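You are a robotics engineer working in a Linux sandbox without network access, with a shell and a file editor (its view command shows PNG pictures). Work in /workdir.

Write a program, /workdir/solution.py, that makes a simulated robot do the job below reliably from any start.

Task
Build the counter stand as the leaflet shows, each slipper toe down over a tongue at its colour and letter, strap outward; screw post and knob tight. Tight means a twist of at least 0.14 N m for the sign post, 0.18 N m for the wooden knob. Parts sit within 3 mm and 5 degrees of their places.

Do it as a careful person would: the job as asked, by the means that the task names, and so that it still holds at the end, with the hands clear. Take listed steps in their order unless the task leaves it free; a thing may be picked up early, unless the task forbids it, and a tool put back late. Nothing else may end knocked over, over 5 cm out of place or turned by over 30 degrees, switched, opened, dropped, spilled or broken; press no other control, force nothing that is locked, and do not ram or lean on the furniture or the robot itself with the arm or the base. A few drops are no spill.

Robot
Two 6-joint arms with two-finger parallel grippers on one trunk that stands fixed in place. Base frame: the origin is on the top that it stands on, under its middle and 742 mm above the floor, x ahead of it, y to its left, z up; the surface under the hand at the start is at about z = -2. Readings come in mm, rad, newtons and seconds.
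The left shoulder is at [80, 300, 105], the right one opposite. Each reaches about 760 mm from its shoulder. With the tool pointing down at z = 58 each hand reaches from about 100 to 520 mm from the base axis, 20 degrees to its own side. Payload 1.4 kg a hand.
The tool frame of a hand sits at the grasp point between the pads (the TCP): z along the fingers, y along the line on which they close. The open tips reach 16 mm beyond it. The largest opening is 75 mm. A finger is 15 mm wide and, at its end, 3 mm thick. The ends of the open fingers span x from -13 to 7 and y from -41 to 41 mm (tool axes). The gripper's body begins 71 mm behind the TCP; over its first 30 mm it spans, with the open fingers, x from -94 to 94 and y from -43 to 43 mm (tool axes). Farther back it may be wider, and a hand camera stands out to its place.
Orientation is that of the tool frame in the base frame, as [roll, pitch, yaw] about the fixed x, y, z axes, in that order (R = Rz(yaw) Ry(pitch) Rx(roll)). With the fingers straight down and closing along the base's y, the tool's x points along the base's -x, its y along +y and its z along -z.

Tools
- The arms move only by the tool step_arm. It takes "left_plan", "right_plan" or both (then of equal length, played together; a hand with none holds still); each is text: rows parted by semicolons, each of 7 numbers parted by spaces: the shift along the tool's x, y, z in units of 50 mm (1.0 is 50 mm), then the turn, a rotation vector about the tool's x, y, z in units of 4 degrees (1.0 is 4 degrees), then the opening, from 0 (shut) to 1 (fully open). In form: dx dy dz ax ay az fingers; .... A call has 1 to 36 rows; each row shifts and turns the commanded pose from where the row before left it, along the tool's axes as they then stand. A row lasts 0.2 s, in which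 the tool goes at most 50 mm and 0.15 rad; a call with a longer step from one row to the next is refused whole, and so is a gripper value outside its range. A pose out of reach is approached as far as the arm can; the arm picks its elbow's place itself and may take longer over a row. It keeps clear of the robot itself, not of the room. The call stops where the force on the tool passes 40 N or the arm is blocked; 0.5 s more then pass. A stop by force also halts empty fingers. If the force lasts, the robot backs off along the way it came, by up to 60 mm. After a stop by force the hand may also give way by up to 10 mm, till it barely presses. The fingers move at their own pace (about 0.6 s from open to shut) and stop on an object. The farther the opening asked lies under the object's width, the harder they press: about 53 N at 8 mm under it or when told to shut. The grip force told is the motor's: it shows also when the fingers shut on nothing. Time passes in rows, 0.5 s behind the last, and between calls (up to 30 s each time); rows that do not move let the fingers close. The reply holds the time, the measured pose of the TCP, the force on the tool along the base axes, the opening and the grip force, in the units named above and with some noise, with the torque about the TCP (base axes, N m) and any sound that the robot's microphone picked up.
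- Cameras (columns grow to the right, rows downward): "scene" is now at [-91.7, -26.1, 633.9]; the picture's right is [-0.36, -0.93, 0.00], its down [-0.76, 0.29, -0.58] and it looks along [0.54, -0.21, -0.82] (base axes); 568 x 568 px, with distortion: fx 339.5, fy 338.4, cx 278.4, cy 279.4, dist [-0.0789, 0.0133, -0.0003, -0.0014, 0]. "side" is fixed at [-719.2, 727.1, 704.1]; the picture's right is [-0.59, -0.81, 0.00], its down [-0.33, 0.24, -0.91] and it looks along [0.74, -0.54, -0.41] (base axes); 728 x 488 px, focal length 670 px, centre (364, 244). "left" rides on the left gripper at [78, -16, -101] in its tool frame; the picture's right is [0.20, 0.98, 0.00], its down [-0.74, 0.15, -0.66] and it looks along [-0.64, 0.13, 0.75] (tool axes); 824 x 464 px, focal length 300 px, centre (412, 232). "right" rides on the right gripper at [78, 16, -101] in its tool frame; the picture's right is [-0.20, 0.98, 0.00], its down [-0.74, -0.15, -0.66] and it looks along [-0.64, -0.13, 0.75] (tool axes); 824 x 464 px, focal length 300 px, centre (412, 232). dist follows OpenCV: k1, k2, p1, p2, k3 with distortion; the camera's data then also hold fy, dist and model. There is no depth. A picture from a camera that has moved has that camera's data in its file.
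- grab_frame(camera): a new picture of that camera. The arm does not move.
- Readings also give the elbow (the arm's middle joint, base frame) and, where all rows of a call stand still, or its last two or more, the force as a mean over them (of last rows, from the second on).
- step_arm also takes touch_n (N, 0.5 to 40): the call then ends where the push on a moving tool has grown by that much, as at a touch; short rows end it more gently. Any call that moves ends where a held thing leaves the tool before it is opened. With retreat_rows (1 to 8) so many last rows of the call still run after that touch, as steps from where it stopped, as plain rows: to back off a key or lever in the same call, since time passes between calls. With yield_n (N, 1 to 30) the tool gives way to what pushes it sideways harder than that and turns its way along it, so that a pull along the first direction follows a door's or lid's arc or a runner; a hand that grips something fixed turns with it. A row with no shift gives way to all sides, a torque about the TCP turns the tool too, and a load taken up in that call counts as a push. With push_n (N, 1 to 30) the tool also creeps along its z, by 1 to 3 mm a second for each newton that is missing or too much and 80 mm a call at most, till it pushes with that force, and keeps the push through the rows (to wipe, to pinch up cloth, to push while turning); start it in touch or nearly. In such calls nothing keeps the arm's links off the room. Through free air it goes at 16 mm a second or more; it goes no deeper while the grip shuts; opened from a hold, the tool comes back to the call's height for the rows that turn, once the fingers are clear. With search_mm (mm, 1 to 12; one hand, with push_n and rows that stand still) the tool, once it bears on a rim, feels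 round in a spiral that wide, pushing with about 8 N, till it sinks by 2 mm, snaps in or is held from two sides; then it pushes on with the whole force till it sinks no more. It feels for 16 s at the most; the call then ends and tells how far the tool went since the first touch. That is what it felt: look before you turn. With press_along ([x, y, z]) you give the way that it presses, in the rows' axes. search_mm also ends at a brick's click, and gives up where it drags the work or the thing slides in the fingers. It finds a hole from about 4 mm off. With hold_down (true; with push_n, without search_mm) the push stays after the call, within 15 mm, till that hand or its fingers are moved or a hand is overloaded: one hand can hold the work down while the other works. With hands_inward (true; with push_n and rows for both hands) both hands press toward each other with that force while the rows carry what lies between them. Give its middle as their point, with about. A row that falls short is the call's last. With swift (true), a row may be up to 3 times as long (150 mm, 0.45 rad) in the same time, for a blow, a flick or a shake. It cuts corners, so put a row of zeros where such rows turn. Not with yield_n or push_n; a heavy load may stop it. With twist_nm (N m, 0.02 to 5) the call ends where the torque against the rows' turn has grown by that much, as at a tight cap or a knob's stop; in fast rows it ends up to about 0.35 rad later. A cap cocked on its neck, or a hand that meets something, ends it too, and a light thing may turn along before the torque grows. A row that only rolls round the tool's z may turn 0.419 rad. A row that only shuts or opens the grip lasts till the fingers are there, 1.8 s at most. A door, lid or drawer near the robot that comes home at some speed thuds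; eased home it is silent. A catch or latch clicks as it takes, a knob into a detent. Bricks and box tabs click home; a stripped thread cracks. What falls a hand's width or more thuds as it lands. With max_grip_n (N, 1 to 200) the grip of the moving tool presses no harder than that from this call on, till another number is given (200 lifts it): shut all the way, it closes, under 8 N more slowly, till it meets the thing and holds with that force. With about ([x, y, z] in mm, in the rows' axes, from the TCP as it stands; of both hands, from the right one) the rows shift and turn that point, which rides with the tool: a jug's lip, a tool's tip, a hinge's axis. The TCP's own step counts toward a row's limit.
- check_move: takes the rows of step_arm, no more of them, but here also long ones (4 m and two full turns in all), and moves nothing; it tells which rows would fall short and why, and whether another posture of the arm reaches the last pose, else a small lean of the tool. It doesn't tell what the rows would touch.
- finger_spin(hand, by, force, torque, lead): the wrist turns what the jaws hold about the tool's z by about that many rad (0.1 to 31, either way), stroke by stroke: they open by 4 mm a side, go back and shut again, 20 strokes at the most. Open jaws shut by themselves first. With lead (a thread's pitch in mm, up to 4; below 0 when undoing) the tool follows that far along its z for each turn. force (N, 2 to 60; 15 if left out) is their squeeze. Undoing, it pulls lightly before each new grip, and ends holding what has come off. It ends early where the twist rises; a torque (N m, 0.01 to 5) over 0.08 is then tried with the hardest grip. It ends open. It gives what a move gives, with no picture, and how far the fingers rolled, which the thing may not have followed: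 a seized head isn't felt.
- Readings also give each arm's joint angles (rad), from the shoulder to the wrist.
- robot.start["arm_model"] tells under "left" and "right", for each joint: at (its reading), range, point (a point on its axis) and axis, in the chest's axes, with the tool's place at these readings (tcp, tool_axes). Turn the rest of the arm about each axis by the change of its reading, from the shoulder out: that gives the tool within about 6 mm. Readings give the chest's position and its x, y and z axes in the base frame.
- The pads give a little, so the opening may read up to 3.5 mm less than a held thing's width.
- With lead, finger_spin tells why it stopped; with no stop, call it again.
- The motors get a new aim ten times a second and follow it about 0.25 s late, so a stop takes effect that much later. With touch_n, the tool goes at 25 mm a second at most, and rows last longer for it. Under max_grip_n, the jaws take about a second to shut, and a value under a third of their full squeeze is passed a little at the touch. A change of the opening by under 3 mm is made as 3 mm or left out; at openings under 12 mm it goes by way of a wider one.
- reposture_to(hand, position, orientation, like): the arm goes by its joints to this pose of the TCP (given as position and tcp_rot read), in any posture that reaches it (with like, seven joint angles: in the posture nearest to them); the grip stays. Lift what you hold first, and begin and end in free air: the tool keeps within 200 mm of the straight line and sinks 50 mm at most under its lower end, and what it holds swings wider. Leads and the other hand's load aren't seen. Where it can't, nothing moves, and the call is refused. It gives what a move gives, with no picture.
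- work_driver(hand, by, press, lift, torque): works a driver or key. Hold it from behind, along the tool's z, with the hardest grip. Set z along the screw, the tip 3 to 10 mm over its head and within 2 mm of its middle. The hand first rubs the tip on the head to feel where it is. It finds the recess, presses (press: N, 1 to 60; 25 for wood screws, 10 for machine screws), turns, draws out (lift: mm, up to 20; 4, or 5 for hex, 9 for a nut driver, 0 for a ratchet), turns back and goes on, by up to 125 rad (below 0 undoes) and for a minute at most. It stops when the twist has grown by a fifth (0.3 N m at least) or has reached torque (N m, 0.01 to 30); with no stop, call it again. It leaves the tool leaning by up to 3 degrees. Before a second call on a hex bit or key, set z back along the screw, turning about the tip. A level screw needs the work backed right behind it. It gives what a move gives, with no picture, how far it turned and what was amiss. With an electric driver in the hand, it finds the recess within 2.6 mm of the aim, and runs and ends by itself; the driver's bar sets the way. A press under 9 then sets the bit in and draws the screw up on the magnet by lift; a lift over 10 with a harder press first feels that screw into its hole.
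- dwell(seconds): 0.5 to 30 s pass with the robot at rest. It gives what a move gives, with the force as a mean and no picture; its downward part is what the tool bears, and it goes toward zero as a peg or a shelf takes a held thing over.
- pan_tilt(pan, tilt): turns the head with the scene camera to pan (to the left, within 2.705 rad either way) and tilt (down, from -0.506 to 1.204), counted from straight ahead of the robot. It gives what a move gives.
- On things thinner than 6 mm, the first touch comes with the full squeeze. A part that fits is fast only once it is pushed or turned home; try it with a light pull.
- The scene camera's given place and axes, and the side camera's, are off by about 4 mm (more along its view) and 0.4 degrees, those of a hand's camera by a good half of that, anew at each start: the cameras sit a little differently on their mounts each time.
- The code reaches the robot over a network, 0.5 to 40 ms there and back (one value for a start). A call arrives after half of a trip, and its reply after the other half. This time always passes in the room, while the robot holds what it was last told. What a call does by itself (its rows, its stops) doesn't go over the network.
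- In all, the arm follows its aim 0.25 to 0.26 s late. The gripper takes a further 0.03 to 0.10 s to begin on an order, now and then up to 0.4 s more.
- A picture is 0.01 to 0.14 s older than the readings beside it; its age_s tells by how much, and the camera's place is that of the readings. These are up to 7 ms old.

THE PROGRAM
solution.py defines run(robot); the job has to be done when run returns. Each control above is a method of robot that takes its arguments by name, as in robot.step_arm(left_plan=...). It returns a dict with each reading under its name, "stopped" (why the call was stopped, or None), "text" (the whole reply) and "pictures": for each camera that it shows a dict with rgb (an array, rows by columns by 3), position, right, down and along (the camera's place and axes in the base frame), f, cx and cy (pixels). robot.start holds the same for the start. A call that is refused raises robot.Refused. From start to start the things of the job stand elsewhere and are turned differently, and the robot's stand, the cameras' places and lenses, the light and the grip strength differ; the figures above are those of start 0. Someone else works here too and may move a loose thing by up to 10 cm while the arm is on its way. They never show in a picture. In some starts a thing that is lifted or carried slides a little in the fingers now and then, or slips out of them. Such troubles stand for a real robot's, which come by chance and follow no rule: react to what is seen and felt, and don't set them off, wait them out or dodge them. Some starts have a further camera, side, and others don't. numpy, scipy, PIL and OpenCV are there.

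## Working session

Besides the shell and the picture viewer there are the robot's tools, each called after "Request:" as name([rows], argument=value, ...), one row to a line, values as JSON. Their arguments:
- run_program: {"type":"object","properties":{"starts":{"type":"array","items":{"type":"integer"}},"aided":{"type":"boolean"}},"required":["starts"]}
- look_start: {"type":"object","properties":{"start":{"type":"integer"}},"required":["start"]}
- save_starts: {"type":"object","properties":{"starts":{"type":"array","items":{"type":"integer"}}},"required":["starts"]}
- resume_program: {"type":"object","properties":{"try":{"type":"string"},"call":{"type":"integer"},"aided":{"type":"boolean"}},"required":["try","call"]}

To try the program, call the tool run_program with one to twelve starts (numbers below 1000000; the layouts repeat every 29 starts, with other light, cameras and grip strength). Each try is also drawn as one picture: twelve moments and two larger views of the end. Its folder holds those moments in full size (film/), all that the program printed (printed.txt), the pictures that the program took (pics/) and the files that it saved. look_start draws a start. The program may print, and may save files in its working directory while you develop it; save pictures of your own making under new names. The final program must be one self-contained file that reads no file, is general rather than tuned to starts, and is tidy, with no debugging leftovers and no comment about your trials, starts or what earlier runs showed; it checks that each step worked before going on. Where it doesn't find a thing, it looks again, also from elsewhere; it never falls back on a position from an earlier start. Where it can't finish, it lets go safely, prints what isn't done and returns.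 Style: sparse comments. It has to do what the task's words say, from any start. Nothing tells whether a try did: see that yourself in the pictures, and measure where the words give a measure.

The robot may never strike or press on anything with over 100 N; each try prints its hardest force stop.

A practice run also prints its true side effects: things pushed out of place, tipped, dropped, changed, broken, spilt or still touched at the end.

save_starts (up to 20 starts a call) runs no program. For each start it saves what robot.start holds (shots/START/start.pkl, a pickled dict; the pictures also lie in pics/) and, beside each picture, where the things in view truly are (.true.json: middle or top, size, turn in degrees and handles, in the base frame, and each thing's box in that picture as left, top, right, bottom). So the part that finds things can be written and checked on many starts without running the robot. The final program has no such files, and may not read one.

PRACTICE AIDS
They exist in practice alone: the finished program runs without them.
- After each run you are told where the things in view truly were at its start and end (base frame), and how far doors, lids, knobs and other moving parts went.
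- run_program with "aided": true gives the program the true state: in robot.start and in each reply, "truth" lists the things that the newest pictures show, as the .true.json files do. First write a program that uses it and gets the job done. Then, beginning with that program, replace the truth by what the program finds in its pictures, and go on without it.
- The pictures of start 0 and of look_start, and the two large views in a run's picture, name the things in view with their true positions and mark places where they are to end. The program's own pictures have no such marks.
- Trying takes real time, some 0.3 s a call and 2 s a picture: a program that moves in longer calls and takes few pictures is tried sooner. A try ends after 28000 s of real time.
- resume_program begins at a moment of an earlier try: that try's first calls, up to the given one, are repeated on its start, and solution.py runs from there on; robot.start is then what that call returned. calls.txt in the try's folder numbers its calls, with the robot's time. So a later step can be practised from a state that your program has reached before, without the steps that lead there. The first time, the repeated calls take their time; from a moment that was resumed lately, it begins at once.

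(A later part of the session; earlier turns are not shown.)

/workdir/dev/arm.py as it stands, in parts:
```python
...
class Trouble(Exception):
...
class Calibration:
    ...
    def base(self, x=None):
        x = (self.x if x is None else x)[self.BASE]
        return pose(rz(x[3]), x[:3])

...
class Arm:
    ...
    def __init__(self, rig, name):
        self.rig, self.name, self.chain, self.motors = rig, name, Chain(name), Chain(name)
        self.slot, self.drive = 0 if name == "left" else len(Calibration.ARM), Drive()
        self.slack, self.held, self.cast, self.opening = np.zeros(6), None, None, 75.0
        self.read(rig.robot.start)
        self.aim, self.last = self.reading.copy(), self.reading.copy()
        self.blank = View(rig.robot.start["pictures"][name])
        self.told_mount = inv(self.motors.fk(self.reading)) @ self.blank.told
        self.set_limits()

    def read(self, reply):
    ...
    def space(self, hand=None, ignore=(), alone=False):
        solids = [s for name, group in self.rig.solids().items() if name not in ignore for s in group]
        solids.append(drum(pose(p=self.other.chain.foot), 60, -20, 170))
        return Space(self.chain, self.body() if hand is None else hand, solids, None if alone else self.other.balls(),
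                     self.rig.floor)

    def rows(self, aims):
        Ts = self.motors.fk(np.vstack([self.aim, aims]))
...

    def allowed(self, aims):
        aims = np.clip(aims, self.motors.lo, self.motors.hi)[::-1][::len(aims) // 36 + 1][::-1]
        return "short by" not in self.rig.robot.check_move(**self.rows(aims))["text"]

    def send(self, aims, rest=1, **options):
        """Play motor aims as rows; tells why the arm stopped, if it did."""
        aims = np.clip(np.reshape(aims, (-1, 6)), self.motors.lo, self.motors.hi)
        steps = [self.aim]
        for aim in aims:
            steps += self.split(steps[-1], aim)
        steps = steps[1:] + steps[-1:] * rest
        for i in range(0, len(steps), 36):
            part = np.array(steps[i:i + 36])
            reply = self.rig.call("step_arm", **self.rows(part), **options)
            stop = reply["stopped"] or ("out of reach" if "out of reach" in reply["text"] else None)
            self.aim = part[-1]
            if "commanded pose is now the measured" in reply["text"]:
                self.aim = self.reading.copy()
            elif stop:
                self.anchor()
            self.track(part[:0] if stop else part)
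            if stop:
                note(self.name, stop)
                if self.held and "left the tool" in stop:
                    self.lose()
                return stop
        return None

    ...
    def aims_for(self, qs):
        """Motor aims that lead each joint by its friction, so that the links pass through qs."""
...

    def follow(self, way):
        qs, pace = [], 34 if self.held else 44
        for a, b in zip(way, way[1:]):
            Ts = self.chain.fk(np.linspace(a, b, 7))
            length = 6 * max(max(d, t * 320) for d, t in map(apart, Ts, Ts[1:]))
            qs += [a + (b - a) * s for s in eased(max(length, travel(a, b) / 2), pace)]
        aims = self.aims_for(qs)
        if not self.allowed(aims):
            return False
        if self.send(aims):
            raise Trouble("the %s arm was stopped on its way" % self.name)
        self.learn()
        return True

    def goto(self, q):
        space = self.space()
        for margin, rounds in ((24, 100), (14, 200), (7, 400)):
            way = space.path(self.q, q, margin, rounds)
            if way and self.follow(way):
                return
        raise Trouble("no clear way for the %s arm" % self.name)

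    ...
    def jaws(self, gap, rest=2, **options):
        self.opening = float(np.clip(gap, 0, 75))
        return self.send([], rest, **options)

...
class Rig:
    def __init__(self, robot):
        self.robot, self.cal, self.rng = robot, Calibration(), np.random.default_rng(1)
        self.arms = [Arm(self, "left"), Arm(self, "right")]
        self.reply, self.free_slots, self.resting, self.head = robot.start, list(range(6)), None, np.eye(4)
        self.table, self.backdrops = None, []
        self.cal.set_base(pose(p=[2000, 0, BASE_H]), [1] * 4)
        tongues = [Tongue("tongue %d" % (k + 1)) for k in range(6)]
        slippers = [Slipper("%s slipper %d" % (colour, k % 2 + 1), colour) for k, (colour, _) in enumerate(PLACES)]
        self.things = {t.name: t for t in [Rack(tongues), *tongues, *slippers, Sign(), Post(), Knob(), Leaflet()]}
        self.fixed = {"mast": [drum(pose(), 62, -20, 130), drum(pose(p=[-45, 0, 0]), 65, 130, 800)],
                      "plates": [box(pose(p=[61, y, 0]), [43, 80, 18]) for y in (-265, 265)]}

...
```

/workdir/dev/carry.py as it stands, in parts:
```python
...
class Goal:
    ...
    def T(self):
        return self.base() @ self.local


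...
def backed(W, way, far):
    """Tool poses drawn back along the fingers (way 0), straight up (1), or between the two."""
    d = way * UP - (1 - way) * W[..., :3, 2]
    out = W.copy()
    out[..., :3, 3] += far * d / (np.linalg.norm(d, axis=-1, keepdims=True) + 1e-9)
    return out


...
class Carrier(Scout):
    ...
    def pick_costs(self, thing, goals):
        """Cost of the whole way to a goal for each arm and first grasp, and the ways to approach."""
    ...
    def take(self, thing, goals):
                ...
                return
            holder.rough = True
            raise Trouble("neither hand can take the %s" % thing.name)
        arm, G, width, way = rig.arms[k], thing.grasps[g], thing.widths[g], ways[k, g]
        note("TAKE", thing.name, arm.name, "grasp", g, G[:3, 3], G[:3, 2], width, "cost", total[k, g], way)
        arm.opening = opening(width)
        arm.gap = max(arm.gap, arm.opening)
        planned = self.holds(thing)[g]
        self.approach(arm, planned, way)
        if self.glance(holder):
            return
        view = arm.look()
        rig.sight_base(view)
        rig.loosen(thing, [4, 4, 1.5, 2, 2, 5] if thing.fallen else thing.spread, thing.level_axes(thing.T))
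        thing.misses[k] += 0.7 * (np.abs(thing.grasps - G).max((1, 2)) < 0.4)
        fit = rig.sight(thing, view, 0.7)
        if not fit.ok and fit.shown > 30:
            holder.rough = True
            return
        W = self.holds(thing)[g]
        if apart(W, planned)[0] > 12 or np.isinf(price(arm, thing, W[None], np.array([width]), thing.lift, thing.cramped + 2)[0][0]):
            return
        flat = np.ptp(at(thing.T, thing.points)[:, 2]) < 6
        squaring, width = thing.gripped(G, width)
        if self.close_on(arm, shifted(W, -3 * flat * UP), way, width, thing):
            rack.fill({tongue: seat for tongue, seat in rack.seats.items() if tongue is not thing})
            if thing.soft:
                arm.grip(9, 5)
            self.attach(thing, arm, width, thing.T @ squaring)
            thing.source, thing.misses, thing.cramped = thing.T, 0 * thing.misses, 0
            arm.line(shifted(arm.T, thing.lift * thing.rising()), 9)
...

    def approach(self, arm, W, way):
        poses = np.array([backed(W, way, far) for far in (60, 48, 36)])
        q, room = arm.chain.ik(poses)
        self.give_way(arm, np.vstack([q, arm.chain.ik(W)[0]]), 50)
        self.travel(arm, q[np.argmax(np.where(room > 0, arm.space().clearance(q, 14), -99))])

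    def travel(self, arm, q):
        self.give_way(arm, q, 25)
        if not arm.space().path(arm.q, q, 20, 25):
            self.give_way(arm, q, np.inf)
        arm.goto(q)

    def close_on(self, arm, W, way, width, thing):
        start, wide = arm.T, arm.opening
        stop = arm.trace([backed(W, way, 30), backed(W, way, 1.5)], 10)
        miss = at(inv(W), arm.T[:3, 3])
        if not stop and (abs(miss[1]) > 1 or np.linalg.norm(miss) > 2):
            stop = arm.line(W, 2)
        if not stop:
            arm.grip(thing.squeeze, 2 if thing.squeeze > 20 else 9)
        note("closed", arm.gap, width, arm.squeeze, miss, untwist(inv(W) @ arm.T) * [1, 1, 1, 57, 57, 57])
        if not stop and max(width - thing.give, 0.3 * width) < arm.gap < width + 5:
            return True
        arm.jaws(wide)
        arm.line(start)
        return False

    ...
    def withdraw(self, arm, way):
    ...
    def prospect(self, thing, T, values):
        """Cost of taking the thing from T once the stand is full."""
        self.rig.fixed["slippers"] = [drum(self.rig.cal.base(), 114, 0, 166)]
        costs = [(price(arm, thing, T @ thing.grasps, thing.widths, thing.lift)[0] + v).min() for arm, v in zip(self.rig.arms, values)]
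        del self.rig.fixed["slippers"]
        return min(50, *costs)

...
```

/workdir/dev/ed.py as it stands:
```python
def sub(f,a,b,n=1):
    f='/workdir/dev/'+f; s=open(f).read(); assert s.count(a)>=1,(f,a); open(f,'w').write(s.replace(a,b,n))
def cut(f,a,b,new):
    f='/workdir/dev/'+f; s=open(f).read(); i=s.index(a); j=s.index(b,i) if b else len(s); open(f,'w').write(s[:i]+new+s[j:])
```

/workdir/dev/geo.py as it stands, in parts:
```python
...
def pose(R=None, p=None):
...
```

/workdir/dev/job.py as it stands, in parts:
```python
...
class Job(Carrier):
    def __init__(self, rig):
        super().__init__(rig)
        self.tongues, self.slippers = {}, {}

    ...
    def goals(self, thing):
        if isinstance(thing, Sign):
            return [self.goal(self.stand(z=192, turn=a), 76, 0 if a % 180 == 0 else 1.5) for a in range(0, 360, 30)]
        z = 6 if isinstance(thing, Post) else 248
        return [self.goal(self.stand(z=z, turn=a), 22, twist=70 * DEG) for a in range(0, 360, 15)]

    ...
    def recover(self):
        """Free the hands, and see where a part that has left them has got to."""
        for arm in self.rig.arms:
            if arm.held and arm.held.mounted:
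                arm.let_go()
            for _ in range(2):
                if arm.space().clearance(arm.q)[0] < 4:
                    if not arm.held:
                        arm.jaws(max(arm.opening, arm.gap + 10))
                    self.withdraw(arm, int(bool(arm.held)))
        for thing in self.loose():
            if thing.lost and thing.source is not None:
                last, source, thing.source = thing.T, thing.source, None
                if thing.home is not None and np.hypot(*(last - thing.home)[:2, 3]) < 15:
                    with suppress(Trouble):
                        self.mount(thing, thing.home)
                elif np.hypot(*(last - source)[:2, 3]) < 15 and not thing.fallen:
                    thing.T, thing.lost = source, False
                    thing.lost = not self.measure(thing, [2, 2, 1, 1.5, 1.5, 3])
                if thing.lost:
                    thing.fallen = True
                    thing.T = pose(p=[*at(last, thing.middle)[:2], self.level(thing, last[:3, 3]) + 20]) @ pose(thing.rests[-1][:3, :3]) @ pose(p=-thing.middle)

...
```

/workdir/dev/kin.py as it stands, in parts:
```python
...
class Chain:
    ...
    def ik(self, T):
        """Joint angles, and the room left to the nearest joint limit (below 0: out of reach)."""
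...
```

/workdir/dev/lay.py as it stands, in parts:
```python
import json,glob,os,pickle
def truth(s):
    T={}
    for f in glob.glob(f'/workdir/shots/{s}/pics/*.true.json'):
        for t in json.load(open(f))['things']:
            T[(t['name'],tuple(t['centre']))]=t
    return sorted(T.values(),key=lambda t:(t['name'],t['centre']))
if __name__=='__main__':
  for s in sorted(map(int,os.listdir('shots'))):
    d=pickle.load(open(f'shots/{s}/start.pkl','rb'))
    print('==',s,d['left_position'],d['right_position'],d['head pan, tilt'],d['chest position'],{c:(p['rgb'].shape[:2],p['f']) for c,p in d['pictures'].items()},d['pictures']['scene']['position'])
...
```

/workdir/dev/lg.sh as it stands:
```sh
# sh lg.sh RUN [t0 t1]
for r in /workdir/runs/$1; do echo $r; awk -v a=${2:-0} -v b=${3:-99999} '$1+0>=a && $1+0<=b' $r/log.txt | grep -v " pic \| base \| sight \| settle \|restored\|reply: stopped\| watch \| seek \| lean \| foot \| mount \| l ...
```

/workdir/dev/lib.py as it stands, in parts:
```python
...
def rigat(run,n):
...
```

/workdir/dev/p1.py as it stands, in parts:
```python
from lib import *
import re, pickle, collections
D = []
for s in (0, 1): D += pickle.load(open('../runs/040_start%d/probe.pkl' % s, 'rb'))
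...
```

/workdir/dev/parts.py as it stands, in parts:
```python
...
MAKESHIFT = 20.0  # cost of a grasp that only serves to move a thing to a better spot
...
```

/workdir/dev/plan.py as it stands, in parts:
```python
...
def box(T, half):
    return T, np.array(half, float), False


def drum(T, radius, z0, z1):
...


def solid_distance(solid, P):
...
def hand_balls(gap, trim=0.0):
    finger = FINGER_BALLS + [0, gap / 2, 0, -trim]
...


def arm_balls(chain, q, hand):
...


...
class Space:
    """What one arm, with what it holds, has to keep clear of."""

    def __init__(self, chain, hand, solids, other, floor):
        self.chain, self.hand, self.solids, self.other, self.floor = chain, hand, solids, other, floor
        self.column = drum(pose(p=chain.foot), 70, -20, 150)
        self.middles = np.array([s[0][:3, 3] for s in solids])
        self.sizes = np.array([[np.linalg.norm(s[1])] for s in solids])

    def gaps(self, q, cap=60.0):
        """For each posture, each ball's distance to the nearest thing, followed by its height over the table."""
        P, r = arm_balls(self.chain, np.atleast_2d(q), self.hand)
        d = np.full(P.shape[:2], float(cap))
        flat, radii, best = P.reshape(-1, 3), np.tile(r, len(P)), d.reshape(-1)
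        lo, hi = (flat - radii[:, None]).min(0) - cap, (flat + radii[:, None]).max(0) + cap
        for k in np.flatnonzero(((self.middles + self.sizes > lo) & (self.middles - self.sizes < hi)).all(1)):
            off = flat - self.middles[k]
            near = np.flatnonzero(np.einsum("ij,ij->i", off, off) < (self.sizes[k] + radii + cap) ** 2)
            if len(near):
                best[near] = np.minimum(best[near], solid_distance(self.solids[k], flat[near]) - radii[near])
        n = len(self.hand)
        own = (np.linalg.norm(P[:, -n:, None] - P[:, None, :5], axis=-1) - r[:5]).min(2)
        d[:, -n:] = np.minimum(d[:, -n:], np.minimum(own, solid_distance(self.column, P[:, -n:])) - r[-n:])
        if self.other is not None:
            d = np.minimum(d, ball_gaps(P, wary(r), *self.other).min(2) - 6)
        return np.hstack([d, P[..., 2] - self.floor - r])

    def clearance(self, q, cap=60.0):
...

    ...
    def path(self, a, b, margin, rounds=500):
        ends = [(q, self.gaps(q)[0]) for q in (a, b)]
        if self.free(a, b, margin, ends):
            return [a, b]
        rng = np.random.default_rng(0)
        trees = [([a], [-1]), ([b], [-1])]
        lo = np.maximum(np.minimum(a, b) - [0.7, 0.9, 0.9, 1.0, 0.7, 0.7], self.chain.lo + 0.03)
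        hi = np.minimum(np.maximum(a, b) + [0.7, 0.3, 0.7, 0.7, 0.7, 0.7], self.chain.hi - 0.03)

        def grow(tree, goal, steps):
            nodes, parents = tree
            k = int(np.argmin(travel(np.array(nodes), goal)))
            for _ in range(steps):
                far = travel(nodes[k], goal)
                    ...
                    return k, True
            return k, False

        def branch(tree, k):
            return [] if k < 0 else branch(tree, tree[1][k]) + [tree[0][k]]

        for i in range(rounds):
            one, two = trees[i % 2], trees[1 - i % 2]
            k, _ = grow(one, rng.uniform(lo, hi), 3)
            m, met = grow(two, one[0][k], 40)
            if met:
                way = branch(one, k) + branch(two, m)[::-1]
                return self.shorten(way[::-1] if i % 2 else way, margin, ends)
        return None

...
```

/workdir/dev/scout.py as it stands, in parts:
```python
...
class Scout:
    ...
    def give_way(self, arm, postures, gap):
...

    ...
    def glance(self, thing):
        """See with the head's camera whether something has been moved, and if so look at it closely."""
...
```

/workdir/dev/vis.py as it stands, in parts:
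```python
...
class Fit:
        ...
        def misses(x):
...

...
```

```bash
cd /workdir/dev && grep -n "making room" -A8 ../runs/039_start65/log.txt | cut -c1-160 | head -30; grep "knob" ../runs/039_start65/log.txt | grep -v " pic " | cut -c1-170 | head -24; sed -n 80,103p lib.py
```

```text
437: 507.9 CHECKPOINT 283 making room round the stand cpu 39
438- 507.9 CHECKPOINT 283 the slipper at orange L cpu 39
439- 509.4   pic 285 scene the slipper at orange L
440- 509.4   seek rack 0.92/0.98 0.92/0.98
441- 509.4   seek purple slipper 1 0.73/0.85 0.49/0.62 0.17/0.44 0.05/0.12
442- 509.4   seek purple slipper 2
443- 509.4   seek teal slipper 1 0.79/0.84 0.46/0.57 0.12/0.28 0.07/0.18
444- 509.4   seek teal slipper 2 0.38/0.97 0.34/0.92 0.10/0.30 0.05/0.16
445- 509.4   seek orange slipper 1
  32.0   seek knob 0.76/0.92 0.26/0.73 0.13/0.37 0.16/0.44
  32.0   seek knob 0.73/0.89
  32.0   seek knob 0.77/0.90
 121.0   seek knob 0.71/0.95
 160.8   seek knob 0.88/0.97
 167.9   seek knob 0.81/0.94
 175.7   seek knob 0.77/0.89
 222.2   seek knob 0.78/0.93
 235.6   seek knob 0.77/0.94
 281.9   seek knob 0.80/0.93
 290.1   seek knob 0.78/0.92
 329.5   seek knob 0.79/0.92
 343.6   seek knob 0.76/0.92
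 388.1   seek knob 0.77/0.92
 394.5   seek knob 0.79/0.93
 437.2   seek knob 0.78/0.91
 451.8   seek knob 0.74/0.86
 509.4   seek knob 0.74/0.90
 518.5   seek knob 0.76/0.91
 600.8   seek knob 0.77/0.94
 611.2   seek knob 0.81/0.92
 686.9   seek knob 0.85/0.94
 706.6   seek knob 0.82/0.91
 725.3   seek knob 0.82/0.91
def rigat(run,n):
    d=cpload(run,n); st=pickle.load(open('/workdir/shots/0/start.pkl','rb'))
    class R: start=st; Refused=KeyError
    rig=Rig(R); vars(rig.cal).update(d['cal']); vars(rig).update(d['rig'])
    for a,s in zip(rig.arms,d['arms']): vars(a.drive).update(s.pop('drive')); vars(a).update(s); a.set_limits(); a.chain.stance=a.stance()
    for k,s in d['things'].items():
        kind,hand=s.pop('kind'),s.pop('hand'); t=rig.things[k]; seats=s.pop('seats'); s.pop('misses',0); vars(t).update(s)
        if kind=='Slipper': t.wear(t.foot)
        if kind=='Rack': t.fill({rig.things[n]:T for n,T in seats.items()})
        if hand: t.hand=rig.arms[hand=='right']; t.hand.held=t
    job=Job(rig); job.tongues,job.slippers=({k:rig.things[n] for k,n in d.items()} for d in getattr(rig,'jobstate',({},{})))
    return rig,job

def rigview(run,n,_c={}):
    if run not in _c: _c[run]=rigat(run,max(int(os.path.basename(f)[2:-4]) for f in glob.glob(rdir(run)+'/cp*.pkl')))
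    rig,job=_c[run]; v=load(run,n); d=v.d
    class A: pass
    arms={}
    for a in rig.arms:
        x=arms[a.name]=A(); s=d['arms'][a.name]; x.name=a.name; x.T=s['T']; x.b=arm_balls(a.chain,s['q'],hand_balls(s['gap']))
    for k,s in d['things'].items():
        t=rig.things[k]; t.T,t.grip,t.hand,t.lost=s['T'],s['grip'],arms.get(s['hand']),False
    if d['cam']!='scene': v.arm=arms[d['cam']]; v.balls=arms['left' if d['cam']=='right' else 'right'].b
    return rig,job,v
```

```bash
cd /workdir/dev && sh lg.sh 039_start65 1720 1800 | head -20; cat > q.py <<'EOF'
from lib import *
np.set_printoptions(precision=2, suppress=True, linewidth=200)
for n in (283, 1006):
    rig, job = rigat('039_start65', n); k = rig.things['knob']
    print(k.T[:3, 3], rig.cal.base()[:3, 3], job.prospect(k, k.T, [k.costs] * 2), MAKESHIFT)
    tot, ways = job.pick_costs(k, job.goals(k))
    for i in np.argsort(tot.ravel())[:6]:
        a, g = np.unravel_index(i, tot.shape); print(a, g, tot[a, g], k.costs[g], (k.T @ k.grasps[g])[:3, 2], rig.arms[a].chain.ik(k.T @ k.grasps[g])[0])
EOF
python3 q.py; cat f2.py fall.sh; grep -n "class Knob" -A32 parts.py
```

```text
/workdir/runs/039_start65
1728.3    reply: left hand out of reach, approached as far as the arm can row 4 (row 4: the arm would meet the robot's body; short by 5.0 mm and 0.017
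1730.7 left out of reach
1730.7 closed 48.20 32 0.10 [0.2 0.1 -36.7] [0.2 0.1 -36.7 0.9 0.2 0.7]
1734.1 TAKE knob left grasp 205 [0.8 3.0 25.9] [-0.16 -0.59 -0.79] 32 cost 20.64 0.00
1738.7    reply: left hand out of reach, approached as far as the arm can row 6 (row 6: the arm would meet the robot's body; short by 9.0 mm and 0.0 r
1741.4 left out of reach
1741.4 closed 48.20 32 0.00 [0.7 -0.9 -25.3] [0.7 -0.9 -25.3 0.1 0.1 0.0]
1745.1 TAKE knob left grasp 171 [2.5 2.5 25.5] [-0.50 -0.50 -0.71] 32 cost 20.67 0.00
1750.1    reply: left hand out of reach, approached as far as the arm can row 8 (row 8: the arm would meet the robot's body; short by 3.0 mm and 0.0 r
1753.2 left out of reach
1753.2 closed 48.20 32 0.10 [-2.9 1.6 -8.3] [-2.9 1.6 -8.3 -0.4 -0.2 0.3]
1757.0 TAKE knob left grasp 223 [0.0 3.1 25.9] [-0.00 -0.62 -0.79] 32 cost 20.65 0.00
1763.8    reply: left hand out of reach, approached as far as the arm can row 4 (row 4: the arm would meet the robot's body; short by 9.0 mm and 0.0 r
1766.1 left out of reach
1766.1 closed 48.20 32 0.10 [-2.0 -0.0 -40.6] [-2.0 -0.0 -40.6 0.2 -0.3 -0.1]
1769.6 TAKE knob left grasp 243 [-0.9 3.4 25.5] [0.18 -0.68 -0.71] 32 cost 20.69 0.00
1769.6    reply: left hand would fall short row 2, 3, 4 (row 2: the arm would meet the robot's body; short by 4.0 mm and 0.035 rad; no clear posture r
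1769.6    reply: left hand would fall short row 2, 3, 4 (row 2: the arm would meet the robot's body; short by 4.0 mm and 0.035 rad; no clear posture r
1769.6    reply: left hand would fall short row 2, 3, 4 (row 2: the arm would meet the robot's body; short by 4.0 mm and 0.035 rad; no clear posture r
[ 137.88 -216.19   -1.25] [ 540.93 -179.77   26.89] 0.7445220362049183 20.0
0 189 20.74452203620492 0 [-0.36 -0.61 -0.71] [-1.3   0.64  1.49  0.39 -0.55  0.63]
0 207 20.750161678220174 0 [-0.19 -0.68 -0.71] [-1.34  0.57  1.63  0.22 -0.36  0.36]
0 225 20.77577908615257 0 [-0.01 -0.71 -0.71] [-1.39  0.54  1.7   0.13 -0.14  0.13]
0 171 20.778633448928197 0 [-0.51 -0.49 -0.71] [-1.27  0.76  1.27  0.68 -0.69  0.94]
0 223 20.78918039893987 0 [-0.01 -0.62 -0.79] [-1.4   0.61  1.52  0.36 -0.12  0.14]
0 241 20.790410953220448 0 [ 0.15 -0.6  -0.79] [-1.44  0.6   1.52  0.35  0.06 -0.1 ]
[ 139.64 -219.13   -1.44] [ 542.45 -178.14   26.64] 0.6240683781327754 20.0
0 207 20.624068378132776 0 [-0.13 -0.7  -0.71] [-1.36  0.57  1.64  0.18 -0.29  0.28]
0 189 20.652147494887906 0 [-0.3  -0.64 -0.71] [-1.31  0.63  1.53  0.33 -0.48  0.53]
0 225 20.65899282706247 0 [ 0.06 -0.71 -0.71] [-1.41  0.55  1.69  0.12 -0.07  0.05]
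0 205 20.66150457131764 0 [-0.11 -0.61 -0.79] [-1.37  0.64  1.46  0.41 -0.24  0.3 ]
0 171 20.66708595445591 0 [-0.46 -0.54 -0.71] [-1.28  0.73  1.34  0.57 -0.65  0.82]
0 223 20.674723490384956 0 [ 0.05 -0.61 -0.79] [-1.41  0.62  1.5   0.36 -0.06  0.05]
from lib import *
from lay import truth
import sys
class R0:
    Refused=Exception
def setup(s):
    r=R0(); r.start=pickle.load(open(f'/workdir/shots/{s}/start.pkl','rb')); rig=Rig(r); tr=truth(s); th=rig.things
    b=tget(tr,'base')[0]; rig.cal.set_base(shifted(tpose(b),[0,0,8]),[1]*4)
    def P(t): return shifted(tpose(t),[0,0,-t['size'][2]/2])
    job=Job(rig)
    for k,(c,f) in enumerate(PLACES):
        o=th['%s slipper %d'%(c,k%2+1)]; o.wear(f); job.slippers[k]=o
        for t in tget(tr,c+(' left' if f=='L' else ' right')): o.T=P(t)
    for n,key in (('post','post'),('sign','stand sign'),('knob','knob')):
        for t in tget(tr,key): job.put(th[n],P(t))
    ts=tget(tr,'tongue'); job.put(th['rack'],pose(rz(ts[0]['yaw']*DEG),np.mean([t['centre'] for t in ts],0)-66*UP))
    v=View(r.start['pictures']['scene']); val,T=seek_leaflet(v,rig.floor,rig.rng)
    if val>.18: th['leaflet'].T=T
    rig.table=ConvexHull(np.vstack([at(t.T, t.points) for t in job.loose() if t.T is not None] + [at(rig.cal.base(), ring(BASE_R, 0, 12)[0]), corners([20, -345, 0], [100, 345, 0])])[:,:2]).equations
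    for a in rig.arms: a.reading=a.parked(); a.chain.lo=a.chain.lo+.03; a.chain.hi=a.chain.hi-.03
    return rig,job,len(ts),val
def route(job,o,goals):
    if o.T is None: o.T=goals[0].T; return '?'
    rig=job.rig; total,ways=job.pick_costs(o,goals); k,g=np.unravel_index(total.argmin(),total.shape)
    def end(s,goal=goals[0]):
        if o.hand: o.hand.held=None
        o.hand=None; o.T=goal.T; return s
    if np.isinf(total[k,g]):
        pk=min(price(a,o,o.T@o.grasps,o.widths,o.lift)[0].min() for a in rig.arms); pl=np.min(job.values(o,goals,0))
        return end('NO(%.1f,%.1f)'%(pk,pl))
    if total[k,g]>MAKESHIFT: return end('SHIFT%d'%total[k,g]+('' if np.min(job.values(o,goals,0))<20 else 'NOPLACE'))
    arm=rig.arms[k]; s=''
    for _ in range(4):
        o.hand,arm.held,o.grip,o.width=arm,o,inv(o.grasps[g]),o.widths[g]; s+=arm.name[0]+('' if o.costs[g]<.35 and o.width!=18.4 else '[%d]'%o.width); arm.gap=o.width
        cost,_=job.place_costs(arm,o,inv(o.grip)[None],np.array([o.width]),goals); limit=cost.min()
        if limit>=6:
            total=job.sharing(o,inv(o.grip),o.width)+job.values(o,goals,1)[rig.arms.index(arm.other)]; best=(limit+1,None,None)
            for h in np.argsort(total)[:40]:
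                if total[h]+1.5<best[0]: best=min([best]+[(total[h]+c,h,q) for c,q in job.meetings(o,o.grasps[h])],key=lambda b:b[0])
            if best[1] is not None: arm.held=None; arm=arm.other; g=best[1]; continue
        goal=goals[int(cost.argmin())]
        return end(s+('%.0f'%limit if np.isfinite(limit) else 'STUCK')+('^%d'%(114-goal.rise) if isinstance(o,Slipper) and goal.rise<114 else '')+('t' if isinstance(o,Sign) and goal.cost else ''),goals[0] if not isinstance(o,Tongue) else goal)
    return end(s+'LOOP')
if __name__=='__main__':
  for s in map(int,sys.argv[1:]):
    rig,job,nt,val=setup(s); th=rig.things; out=[]; rack=th['rack']; t0=time.time()
    for k in sorted(range(6),key=lambda k:-job.stand(k,82)[0,3]):
        goals=[job.goal(job.stand(k,SLOT_R,-17,turn),38) for turn in (90,-90)]
        o=min(rack.seats,key=lambda t:job.pick_costs(t,goals)[0].min()); out.append(route(job,o,goals)); rack.fill({t:T for t,T in rack.seats.items() if t is not o}); o.T=shifted(o.T,-5*UP)
    out.append('|'); upright=pose(axes([1,0,0],-UP))
    for k in sorted(range(6), key=lambda k: ((k // 2 + 1) % 3, -job.stand(k, SLOT_R)[0, 3])):
        out.append(route(job,job.slippers[k],[job.goal(job.stand(k,62,82+e)@upright,114-e,c) for e,c in ((0,0),(15,1.5),(30,3),(45,4.5),(57,5.7))])); job.slippers[k].mounted=True; job.set_slipper(k)
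    out.append('|')
    def screw(o,home,height):
        w=job.wrench(o,job.stand(z=home+1),height); return '%d'%((w[2]-w[3])/DEG)
    for n,a in (('post',(0,174)),('sign',0),('knob',(240,21))):
        p=job.prospect(th[n],th[n].T,[th[n].costs]*2) if th[n].T is not None else 0
        out.append(('!%d'%p)*int(p>20)+route(job,th[n],job.goals(th[n]))+('/'+screw(th[n],*a) if a else ''))
    print(s,rig.cal.base()[:2,3].round(),nt,'%.2f'%val,' '.join(out),'%ds'%(time.time()-t0),flush=True)
export OMP_NUM_THREADS=1 OPENBLAS_NUM_THREADS=1; (timeout 550 python3 f2.py 0 1 2 3 4 5 6 7 8 9 10 11 41 13 14 > /tmp/fa.txt 2>&1 &  timeout 550 python3 f2.py 15 16 17 18 19 20 21 22 23 24 25 26 27 28 > /tmp/fb.txt 2>&1; wait); cat /tmp/fa.txt /tmp/fb.txt | sed 's/\] 6 [^|]*|/]/'
200:class Knob(Thing):
201-    swings = (0.1, 15, 30, 38, 45, 52, 60, 75, 90)
202-    rests = [np.eye(4), pose(rx(np.pi), 28 * UP), pose(rx(75 * DEG), 10.7 * UP), pose(rx(90 * DEG), 16 * UP)]
203-
204-    def __init__(self):
205-        head = lathe([(11, 14), (16, 18), (16, 25), (15, 27), (12.5, 28)])
206-        grasps = [(G @ pose(p=-5 * UP), width, cost) for G, width, cost in round_grasps([(22, 0)], self.swings, 32)]
207-        super().__init__("knob", "wood", [("wood", head), ("wood", lathe([(11, 0), (11, 15)]))], [drum(pose(), 16, 0, 28)],
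208-                         np.array([[0, 0, 16, 20.0]]), grasps + round_grasps([(27, 1)], (49, 58, 64), 32))
209-
210-
211-class Rack(Thing):
212-    SEATS = [pose(p=[0, y, 5]) for y in range(-100, 101, 40)]
213-
214-    def __init__(self, tongues):
215-        super().__init__("rack", "wood", [("wood", corners([-30, -120, 0], [30, 120, 22]))],
216-                         [box(pose(p=[0, 0, 11]), [30, 120, 11])], balls([0, -100, 11], [0, 100, 11], 30, 3), None)
217-        self.fill(dict(zip(tongues, self.SEATS)))
218-
219-    def fill(self, seats):
220-        self.seats = seats
221-        self.shape(self.pieces[:1] + [("wood", at(T, tongue.points)) for tongue, T in seats.items()])
222-        self.outline = silhouette(self.pieces[:1] + [(None, at(T, corners([-19, -5, 15], [19, 5, 122]))) for T in seats.values()])
223-
224-
225-class Leaflet(Thing):
226-    def __init__(self):
227-        board = at(LEAFLET_LEAN, corners([0, -210, 0], [1, 210, 303]))
228-        bulk = [box(LEAFLET_LEAN @ pose(p=[0, 0, 152]), [4, 213, 154]), box(pose(p=[100, 0, 0]), [100, 213, 4])]
229-        super().__init__("leaflet", "light", [("light", board)], bulk, None, None)
```

```bash
cd /workdir/dev && cat > p4.py <<'EOF'
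from p1 import *
from scipy.optimize import minimize
np.set_printoptions(precision=1, suppress=True, linewidth=200)
OK, BAD = [], []
for name, way, m in R:
    n = m[0] - 1 if m else 35
    M = [1, 1, 1, 1, 1, 1] if name == 'left' else [-1, 1, 1, 1, -1, -1]
    if n > 19: OK.append(way[n - 1] * M)
    if m and 'body' in m[1]: BAD.append(way[m[0]] * M)
ch = Chain('left'); hand = hand_balls(75)
Po, r0 = arm_balls(ch, np.array(OK), hand); Pb, _ = arm_balls(ch, np.array(BAD), hand)
grp = np.array([0] * 13 + [1] * 3 + [2] * 2 + [3] * 3 + [4] * 3 + [5] * 4 + [6] * 2 + ([7] * 8 + [8] * 3 + [9] * 2 + [10] * 2 + [8]) * 2)
def clear(P, x, detail=False):
    r = r0 + x[14:][grp]
    A = np.abs(P * [0, 1, 0]) + P * [1, 0, 1]
    col = solid_distance(drum(pose(p=[x[0], x[1], 0]), x[2], -50, x[3]), A) - r; col[:, :9] = 99
    col[:, :16][P[:, :16, 1] > 0] = 99
    pl = solid_distance(box(pose(p=[x[5], x[6], 0]), x[7:10]), A) - r; pl[:, :9] = 99
    lo = solid_distance(drum(pose(), x[10], -50, x[11]), P) - r
    up = solid_distance(drum(pose(p=[-45, 0, 0]), x[12], 130, 800), P) - r
    own = (np.linalg.norm(P[:, 16:, None] - P[:, None, :5], axis=-1) - r[:5]).min(2) - r[16:] - x[13]
    d = np.array([a.min(1) for a in (col, pl, lo, up, own)])
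    return d if detail else d.min(0)
x0 = np.r_[60, 300, 70, 130, 0, 61, 290, 43, 100, 30, 55, 100, 45, 0., np.zeros(11)]
def sp(a): return np.log1p(np.exp(np.clip(a / 2, -30, 30))) * 2
def cost(x): return 2 * sp(clear(Pb, x)).sum() + np.minimum(sp(- clear(Po, x)), 20).sum() + 0.02 * ((x - x0) ** 2).sum()
x = minimize(cost, x0, method='BFGS', options=dict(maxiter=60, eps=.3)).x
print(x[:14], x[14:], cost(x))
print('bad', np.percentile(clear(Pb, x), [0, 10, 50, 80, 90, 95, 100]), 'ok', np.percentile(clear(Po, x), [0, 5, 10, 25, 50]))
d = clear(Pb, x, True); o = clear(Po, x, True)
for k in range(5): print(k, np.sort(d[k][d.argmin(0) == k])[::-1][:12], np.percentile(o[k], [0, 2, 5]))
EOF
time python3 p4.py
```

```text
[ 59.1 302.7  62.5 124.9  -0.1  65.6 298.6  33.1 102.   56.9  47.9  92.1  32.8  -4. ] [ 2.4 -8.7 -6.   4.1  6.  -5.  -6.5  0.8  3.8  4.8 10.1] 1117.1776144737441
bad [-26.1 -11.9  -3.6   2.    4.6   6.8  12.9] ok [-17.2  -3.9  -0.    6.8  14.1]
0 [12.9 12.   6.8  6.7  6.   5.2  4.6  4.5  4.3  2.6  2.5  1.2] [-17.2  -4.    3. ]
1 [10.7  6.9  6.8  5.5  5.   4.5  4.3  3.1  2.2  1.6  1.   1. ] [-15.8  -2.8   2.2]
2 [7.8 6.4 5.8 5.1 4.1 3.7 3.3 2.6 2.1 1.9 1.6 0.9] [-13.9  -0.1   6.3]
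3 [] [ 3.6 11.2 14.9]
4 [ 8.9  8.4  4.3  3.6  3.2  2.5  1.9  0.8 -2.6 -4.  -4.  -5. ] [-11.3   2.4   8.5]
real	0m55.114s
user	0m51.293s
sys	0m4.003s
```

```bash
cd /workdir/dev && head -14 geo.py && cat > e.py <<'EOF'
from ed import *
sub('arm.py', '''[box(pose(p=[61, y, 0]), [43, 80, 18]) for y in (-265, 265)]}''', '''[box(pose(p=[61, y, 0]), [43, 80, 18]) for y in (-265, 265)],
                      "feet": [box(pose(p=[65, y, 0]), [33, 100, 55]) for y in (-300, 300)]}''')
sub('arm.py', '''self.slack, self.held, self.cast, self.opening = np.zeros(6), None, None, 75.0''', '''self.slack, self.held, self.cast, self.opening, self.barred = np.zeros(6), None, None, 75.0, []''')
sub('arm.py', '''                     self.rig.floor)

    def rows''', '''                     self.rig.floor, self.barred)

    def rows''')
cut('arm.py', '    def allowed(self, aims):', '    def send(', '''    def allowed(self, qs):
        """Ask the robot about these postures; one that it finds too near its body is shunned from then on."""
        qs = qs[::-1][::len(qs) // 36 + 1][::-1]
        rows = self.rows(np.clip(self.aims_for(qs), self.motors.lo, self.motors.hi))
        short = re.search(r"row (\\d+): ([^;]*); short by", self.rig.robot.check_move(**rows)["text"])
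        if short and "body" in short[2]:
            self.barred.append(qs[int(short[1]) - 1])
        return not short

''')
sub('arm.py', '''    def follow(self, way):''', '''    def follow(self, way, onward=()):''')
sub('arm.py', '''        aims = self.aims_for(qs)
        if not self.allowed(aims):
            return False
        if self.send(aims):''', '''        if not self.allowed(qs + list(onward)):
            return False
        if self.send(self.aims_for(qs)):''')
sub('arm.py', '''    def goto(self, q):
        space = self.space()''', '''    def goto(self, q, onward=()):
        space = self.space()''')
sub('arm.py', '''            if way and self.follow(way):
                return
        raise Trouble("no clear way''', '''            if way and self.follow(way, onward):
                return
        raise Blocked("no clear way''')
sub('plan.py', '''    def __init__(self, chain, hand, solids, other, floor):
        self.chain, self.hand, self.solids, self.other, self.floor = chain, hand, solids, other, floor''', '''    def __init__(self, chain, hand, solids, other, floor, barred):
        self.chain, self.hand, self.solids, self.other, self.floor, self.barred = chain, hand, solids, other, floor, barred''')
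sub('plan.py', '''        return np.hstack([d, P''', '''        for posture in self.barred:
            d[:, 0] = np.minimum(d[:, 0], travel(q, posture) ** 2 / 150)
        return np.hstack([d, P''')
sub('plan.py', '''        rng = np.random.default_rng(0)
''', '')
sub('plan.py', 'rng.uniform(lo, hi)', 'self.rng.uniform(lo, hi)')
sub('plan.py', '''has to keep clear of."""
''', '''has to keep clear of."""
    rng = np.random.default_rng(0)
''')
sub('carry.py', '''        self.approach(arm, planned, way)
        if self.glance(holder):
            return
''', '''        thing.misses[k] += 0.7 * (np.abs(thing.grasps - G).max((1, 2)) < 0.4)
        try:
            self.approach(arm, planned, way)
        except Blocked:
            return self.get_clear(arm)
        if self.glance(holder):
            thing.misses = 0 * thing.misses
            return
''')
sub('carry.py', '''        thing.misses[k] += 0.7 * (np.abs(thing.grasps - G).max((1, 2)) < 0.4)
        fit = ''', '''        fit = ''')
cut('carry.py', '    def approach(', '    def close_on(', '''    def approach(self, arm, W, way):
        poses = np.array([backed(W, way, far) for far in (60, 48, 36, 18, 0)])
        q, room = arm.chain.ik(poses)
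        self.give_way(arm, q, 50)
        self.travel(arm, q[np.argmax(np.where(room > 0, arm.space().clearance(q, 14), -99)[:3])], q[3:])

    def travel(self, arm, q, onward=()):
        self.give_way(arm, q, 25)
        if not arm.space().path(arm.q, q, 20, 25):
            self.give_way(arm, q, np.inf)
        arm.goto(q, onward)

    def get_clear(self, arm):
        for _ in range(2):
            if arm.space().clearance(arm.q)[0] < 4:
                if not arm.held:
                    arm.jaws(max(arm.opening, arm.gap + 10))
                self.withdraw(arm, int(bool(arm.held)))

''')
sub('job.py', '''            for _ in range(2):
                if arm.space().clearance(arm.q)[0] < 4:
                    if not arm.held:
                        arm.jaws(max(arm.opening, arm.gap + 10))
                    self.withdraw(arm, int(bool(arm.held)))
''', '''            self.get_clear(arm)
''')
EOF
python3 e.py; grep -n "class Trouble" -A3 *.py | head; grep -h "would fall short\|out of reach" ../runs/03*/log.txt | grep -o "(row [0-9]*: [^;]*;[^;0-9]*" | sed 's/row [0-9]*//' | sort | uniq -c; grep -n "def give_way" -A14 scout.py
```

```text
from contextlib import suppress
from itertools import product

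import cv2
import numpy as np
from scipy import ndimage, optimize
from scipy.spatial import ConvexHull
from scipy.spatial.transform import Rotation as Rot

UP = np.array([0.0, 0.0, 1.0])
DEG = np.pi / 180


def unit(v):
arm.py:3:class Trouble(Exception):
arm.py-4-    pass
arm.py-5-
arm.py-6-
      1 (: the arm can't take that pose from this posture; short by 
      1 (: the arm would meet the other arm; short by 
     42 (: the arm would meet the robot's body; short by 
136:    def give_way(self, arm, postures, gap):
137-        if not arm.other.held and ball_gaps(*arm.balls(postures), *arm.other.balls()).min() < gap:
138-            arm.other.park(postures)
139-
140-    def loose(self):
141-        rack = self.rig.things["rack"]
142-        return [t for t in self.rig.things.values() if not (t.mounted or t.hand or t in rack.seats or isinstance(t, Leaflet))]
143-
144-    def inspect(self, thing, around=130):
145-        for view in self.views_of(thing, 3, facing=thing.T[:3, 1] if thing.seats else None):
146-            for other in self.loose():
147-                if other.rough and other is not thing and isinstance(other, (Sign, Post, Knob)) and not other.lost:
148-                    if view.arm.frames(at(other.T, other.points)):
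149-                        self.locate(other, [view], 40)
150-            leaflet = self.rig.things["leaflet"]
```

```bash
cd /workdir/dev && cat > e.py <<'EOF'
from ed import *
sub('geo.py', 'from contextlib', 'import re\nfrom contextlib')
sub('arm.py', '''    pass
''', '''    pass


class Blocked(Trouble):
    pass
''') if 0 else None
s = open('arm.py').read().replace("class Trouble(Exception):\n    pass\n", "class Trouble(Exception):\n    pass\n\n\nclass Blocked(Trouble):\n    pass\n", 1); open('arm.py', 'w').write(s)
EOF
python3 e.py; cat st.sh; sh st.sh '039*' | cut -c1-420; grep "SCREW\|stroke" ../runs/039_start85/log.txt | head -12 | cut -c1-170
```

```text
for r in /workdir/runs/$1; do echo $r; awk '/SCREW/{printf "\n%s %s tilt %s range %s..%s: ",$1,$3,$7,$8,$9} / stroke /{printf "%d/%d ",$6*100,$5} /torque grew/{printf "T "} /MOUNTED (post|knob|sign)/{printf "{%s %s %s %s %s} ",$3,$4,$5,$6,$9}' $r/log.txt | cut -c1-${2:-330}; echo; done
/workdir/runs/039_start58

1238.6 right tilt -0.71 range -18.00..-144.00: 12603/0 12603/0 12599/0 12636/0 12586/0 12615/0 12612/0 12617/0 12574/0 12627/0 T T 0/0 T T 0/0 T T 0/0 T T 0/0 {post [-0.59 0.29 0.27 0.00]} {sign [-0.52 -0.43 0.78 -0.06]} {sign [-0.15 -0.43 -0.04 -0.99]} 
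1580.2 right tilt -0.97 range -18.00..-138.00: 11989/0 11965/0 11967/0 11956/0 11978/0 11946/0 11984/0 11968/0 11978/0 11964/0 11958/0 11968/0 12007/0 11982/0 11987/0 11998/0 12000/0 T T 0/0 2817/0 2764/0 T T 0/0 T T 0/0 T T 0/0 T T 0/0 T T 0/0 {knob [-0.05 0.24 0.64 0.05]} {sign [0.3 1.6 -0.1 -0.9]} 

/workdir/runs/039_start62

1092.4 right tilt -0.71 range 6.00..-126.00: 13181/0 13081/0 13181/0 13155/0 13153/0 13157/0 13150/0 13166/0 13113/0 13146/0 T T 0/0 T T 0/0 T T 0/0 T T 0/0 {post [0.17 0.31 0.35 -0.01]} {sign [0.15 -0.46 1.00 -0.12]} {sign [0.14 0.42 0.06 -0.26]} 
1440.7 left tilt -0.97 range -84.00..-204.00: 12013/0 12049/0 12027/0 12010/0 12026/0 12000/0 12034/0 12032/0 12040/0 12012/0 12051/0 12011/0 12027/0 12026/0 12021/0 12048/0 12025/0 T T 0/0 2784/0 2735/0 2758/0 T T 0/0 2742/0 2794/0 2750/0 T T 0/0 T T 0/0 T T 0/0 2756/0 T T 0/0 T T 0/0 2719/0 2718/0 T T 0/0 T T 0/0 2762/0 2759/0

/workdir/runs/039_start65

1361.1 right tilt -0.71 range -36.00..-132.00: 9587/0 9563/0 9573/0 9570/0 9539/0 9566/0 9563/0 9553/0 9525/0 9558/0 9568/0 9556/0 9566/0 9570/0 9536/0 T T 0/0 T T 0/0 T T 0/0 T T 0/0 {post [-0.9 2.0 1.2 0.2]} {sign [0.0 -0.8 1.1 6.5]} {sign [0.15 0.10 0.24 0.10]} 

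/workdir/runs/039_start71

1223.0 left tilt -0.71 range -36.00..-168.00: 13160/0 13207/0 13197/0 13194/0 13197/0 13155/0 13199/0 13215/0 13222/0 13233/0 T T 0/0 T T 0/0 2765/0 T T 0/0 {post [0.3 1.7 0.2 -0.1]} {sign [-0.0 -0.1 0.7 1.2]} {sign [0.27 0.31 0.45 -0.25]} 
1628.3 left tilt -0.97 range -48.00..-162.00: 11416/0 11421/0 T T 0/0 2976/0 2934/0 2980/0 11382/0 11384/0 11415/0 11433/0 11374/0 11394/0 11442/0 11439/0 11416/0 11400/0 11448/0 11429/0 11413/0 11417/0 T T 0/0 2798/0 2789/0 2835/0 T T 0/0 T T 0/0 2804/0 T T 0/0 {knob [0.59 0.39 0.20 0.00]} {sign [-0.65 0.78 -0.77 -0.40]} 

/workdir/runs/039_start72

/workdir/runs/039_start77

1298.4 left tilt -0.71 range -54.00..-180.00: 12541/0 12577/0 12615/0 12604/0 12582/0 12589/0 12579/0 12564/0 12542/0 12592/0 12578/0 T T 0/0 2707/0 2710/0 T T 0/0 {post [0.80 0.97 0.23 -0.21]} {sign [-0.53 0.31 0.44 0.74]} {sign [0.17 -0.21 0.04 -0.07]} 
1712.6 left tilt -0.97 range -60.00..-180.00: 11975/0 12007/0 11992/0 12029/0 11978/0 12010/0 12037/0 11956/0 11994/0 11993/0 12000/0 11985/0 11992/0 11998/0 11975/0 11992/0 11998/0 T T 0/0 2780/0 T T 0/0 2732/0 T T 0/0 T T 0/0 T T 0/0 2720/0 T T 0/0 T T 0/0 T T 0/0 2763/0 T T 0/0 T T 0/0 T T 0/0 2781/0 T T 0/0 T T 0/0 T T 0/0 T

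/workdir/runs/039_start80

1231.5 left tilt -0.71 range -78.00..-198.00: T T 0/0 2944/0 2992/0 2939/0 11965/0 11984/0 11956/0 11969/0 11971/0 11950/0 11938/0 11948/0 11981/0 11948/0 11912/0 T T 0/0 T T 0/0 T T 0/0 T T 0/0 {post [1.0 1.3 0.2 0.0]} {sign [0.37 0.34 0.44 0.32]} {sign [-0.09 -0.38 0.23 -0.51]} 
1687.0 right tilt -0.97 range 24.00..-96.00: 12033/0 12014/0 12013/0 12034/0 12052/0 12021/0 11998/0 12054/0 11967/0 12022/0 12043/0 11995/0 11972/0 12021/0 11993/0 12015/0 12006/0 T T 0/0 T T 0/0 T T 0/0 2818/0 T T 0/0 T T 0/0 T T 0/0 T T 0/0 {knob [0.19 0.36 0.98 -0.08]} {sign [0.57 -0.10 0.54 -0.02]} 

/workdir/runs/039_start85

1210.5 left tilt -0.71 range -144.00..-258.00: 11419/0 T T 0/0 T T 0/0 T T 0/0 T T 0/0 {post [1.5 -0.3 3.6 -0.0]} 
1262.2 left tilt -0.71 range -144.00..-258.00: T T 0/0 T T 0/0 T T 0/0 T T 0/0 {post [-0.1 -0.1 3.2 0.0]} 
1302.9 left tilt -0.71 range -144.00..-258.00: 11301/0 T T 0/0 T T 0/0 T T 0/0 T T 0/0 {post [0.1 0.1 3.0 -0.0]} 
1353.0 left tilt -0.71 range -144.00..-258.00: 11377/0 T T 0/0 T T 0/0 T T 0/0 2975/0 T T 0/0 T T 0/0 T T 0/0 T T 0/0 {post [0.2 0.2 2.6 0.0]} 
1422.2 left tilt -0.71 range -144.00..-258.00: T T 0/0 T T 0/0 3081/0 T T 0/0 {post [0.0 -0.0 2.5 0.0]} 
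1458.3 left tilt -0.71 range -144.00..-258.00: T T 0/0 T T 0/0 T T 0/0 T T 0/0 {post [0.1 0.3 2.7 0.0]} 

1210.5 SCREW left [-0.71 0.00 -0.71] -0.71 -144.00 -258.00 -215.25 5.50
1228.1 stroke 0.00 0.17 None 114.19 23.40 [-0.07 -0.23 0.03] [-2.6 -1.8 -0.1]
1236.3 stroke 0.32 0.17 stopped in row 3  6.94 23.40 [0.11 0.06 -0.04] [-0.4 2.0 -0.2]
1242.0 stroke 0.48 0.28 stopped in row 6  3.57 23.10 [0.23 -0.02 0.00] [-1.9 1.6 -1.4]
1248.5 stroke 0.48 0.28 stopped in row 10 10.75 23.10 [0.10 -0.13 -0.03] [-0.70 -0.10 0.80]
1255.8 stroke 0.48 0.19 stopped in row 8  8.84 23.70 [0.20 0.02 -0.05] [-1.8 1.7 -0.5]
1262.2 SCREW left [-0.71 0.00 -0.71] -0.71 -144.00 -258.00 -215.25 3.56
1273.0 stroke 0.00 0.17 stopped in row 5  16.14 22.80 [0.05 0.05 -0.02] [-0.6 1.4 -1.3]
1281.8 stroke 0.16 0.28 stopped in row 17 22.46 22.80 [0.19 0.04 0.01] [-1.4 0.2 -1.4]
1290.2 stroke 0.16 0.28 stopped in row 13 17.28 22.80 [0.13 0.12 -0.05] [-1.5 0.3 -1.6]
1296.3 stroke 0.16 0.19 stopped in row 4  2.14 23.10 [0.28 -0.02 -0.03] [-1.00 0.10 -1.00]
1302.9 SCREW left [-0.71 0.00 -0.71] -0.71 -144.00 -258.00 -215.25 3.20
```

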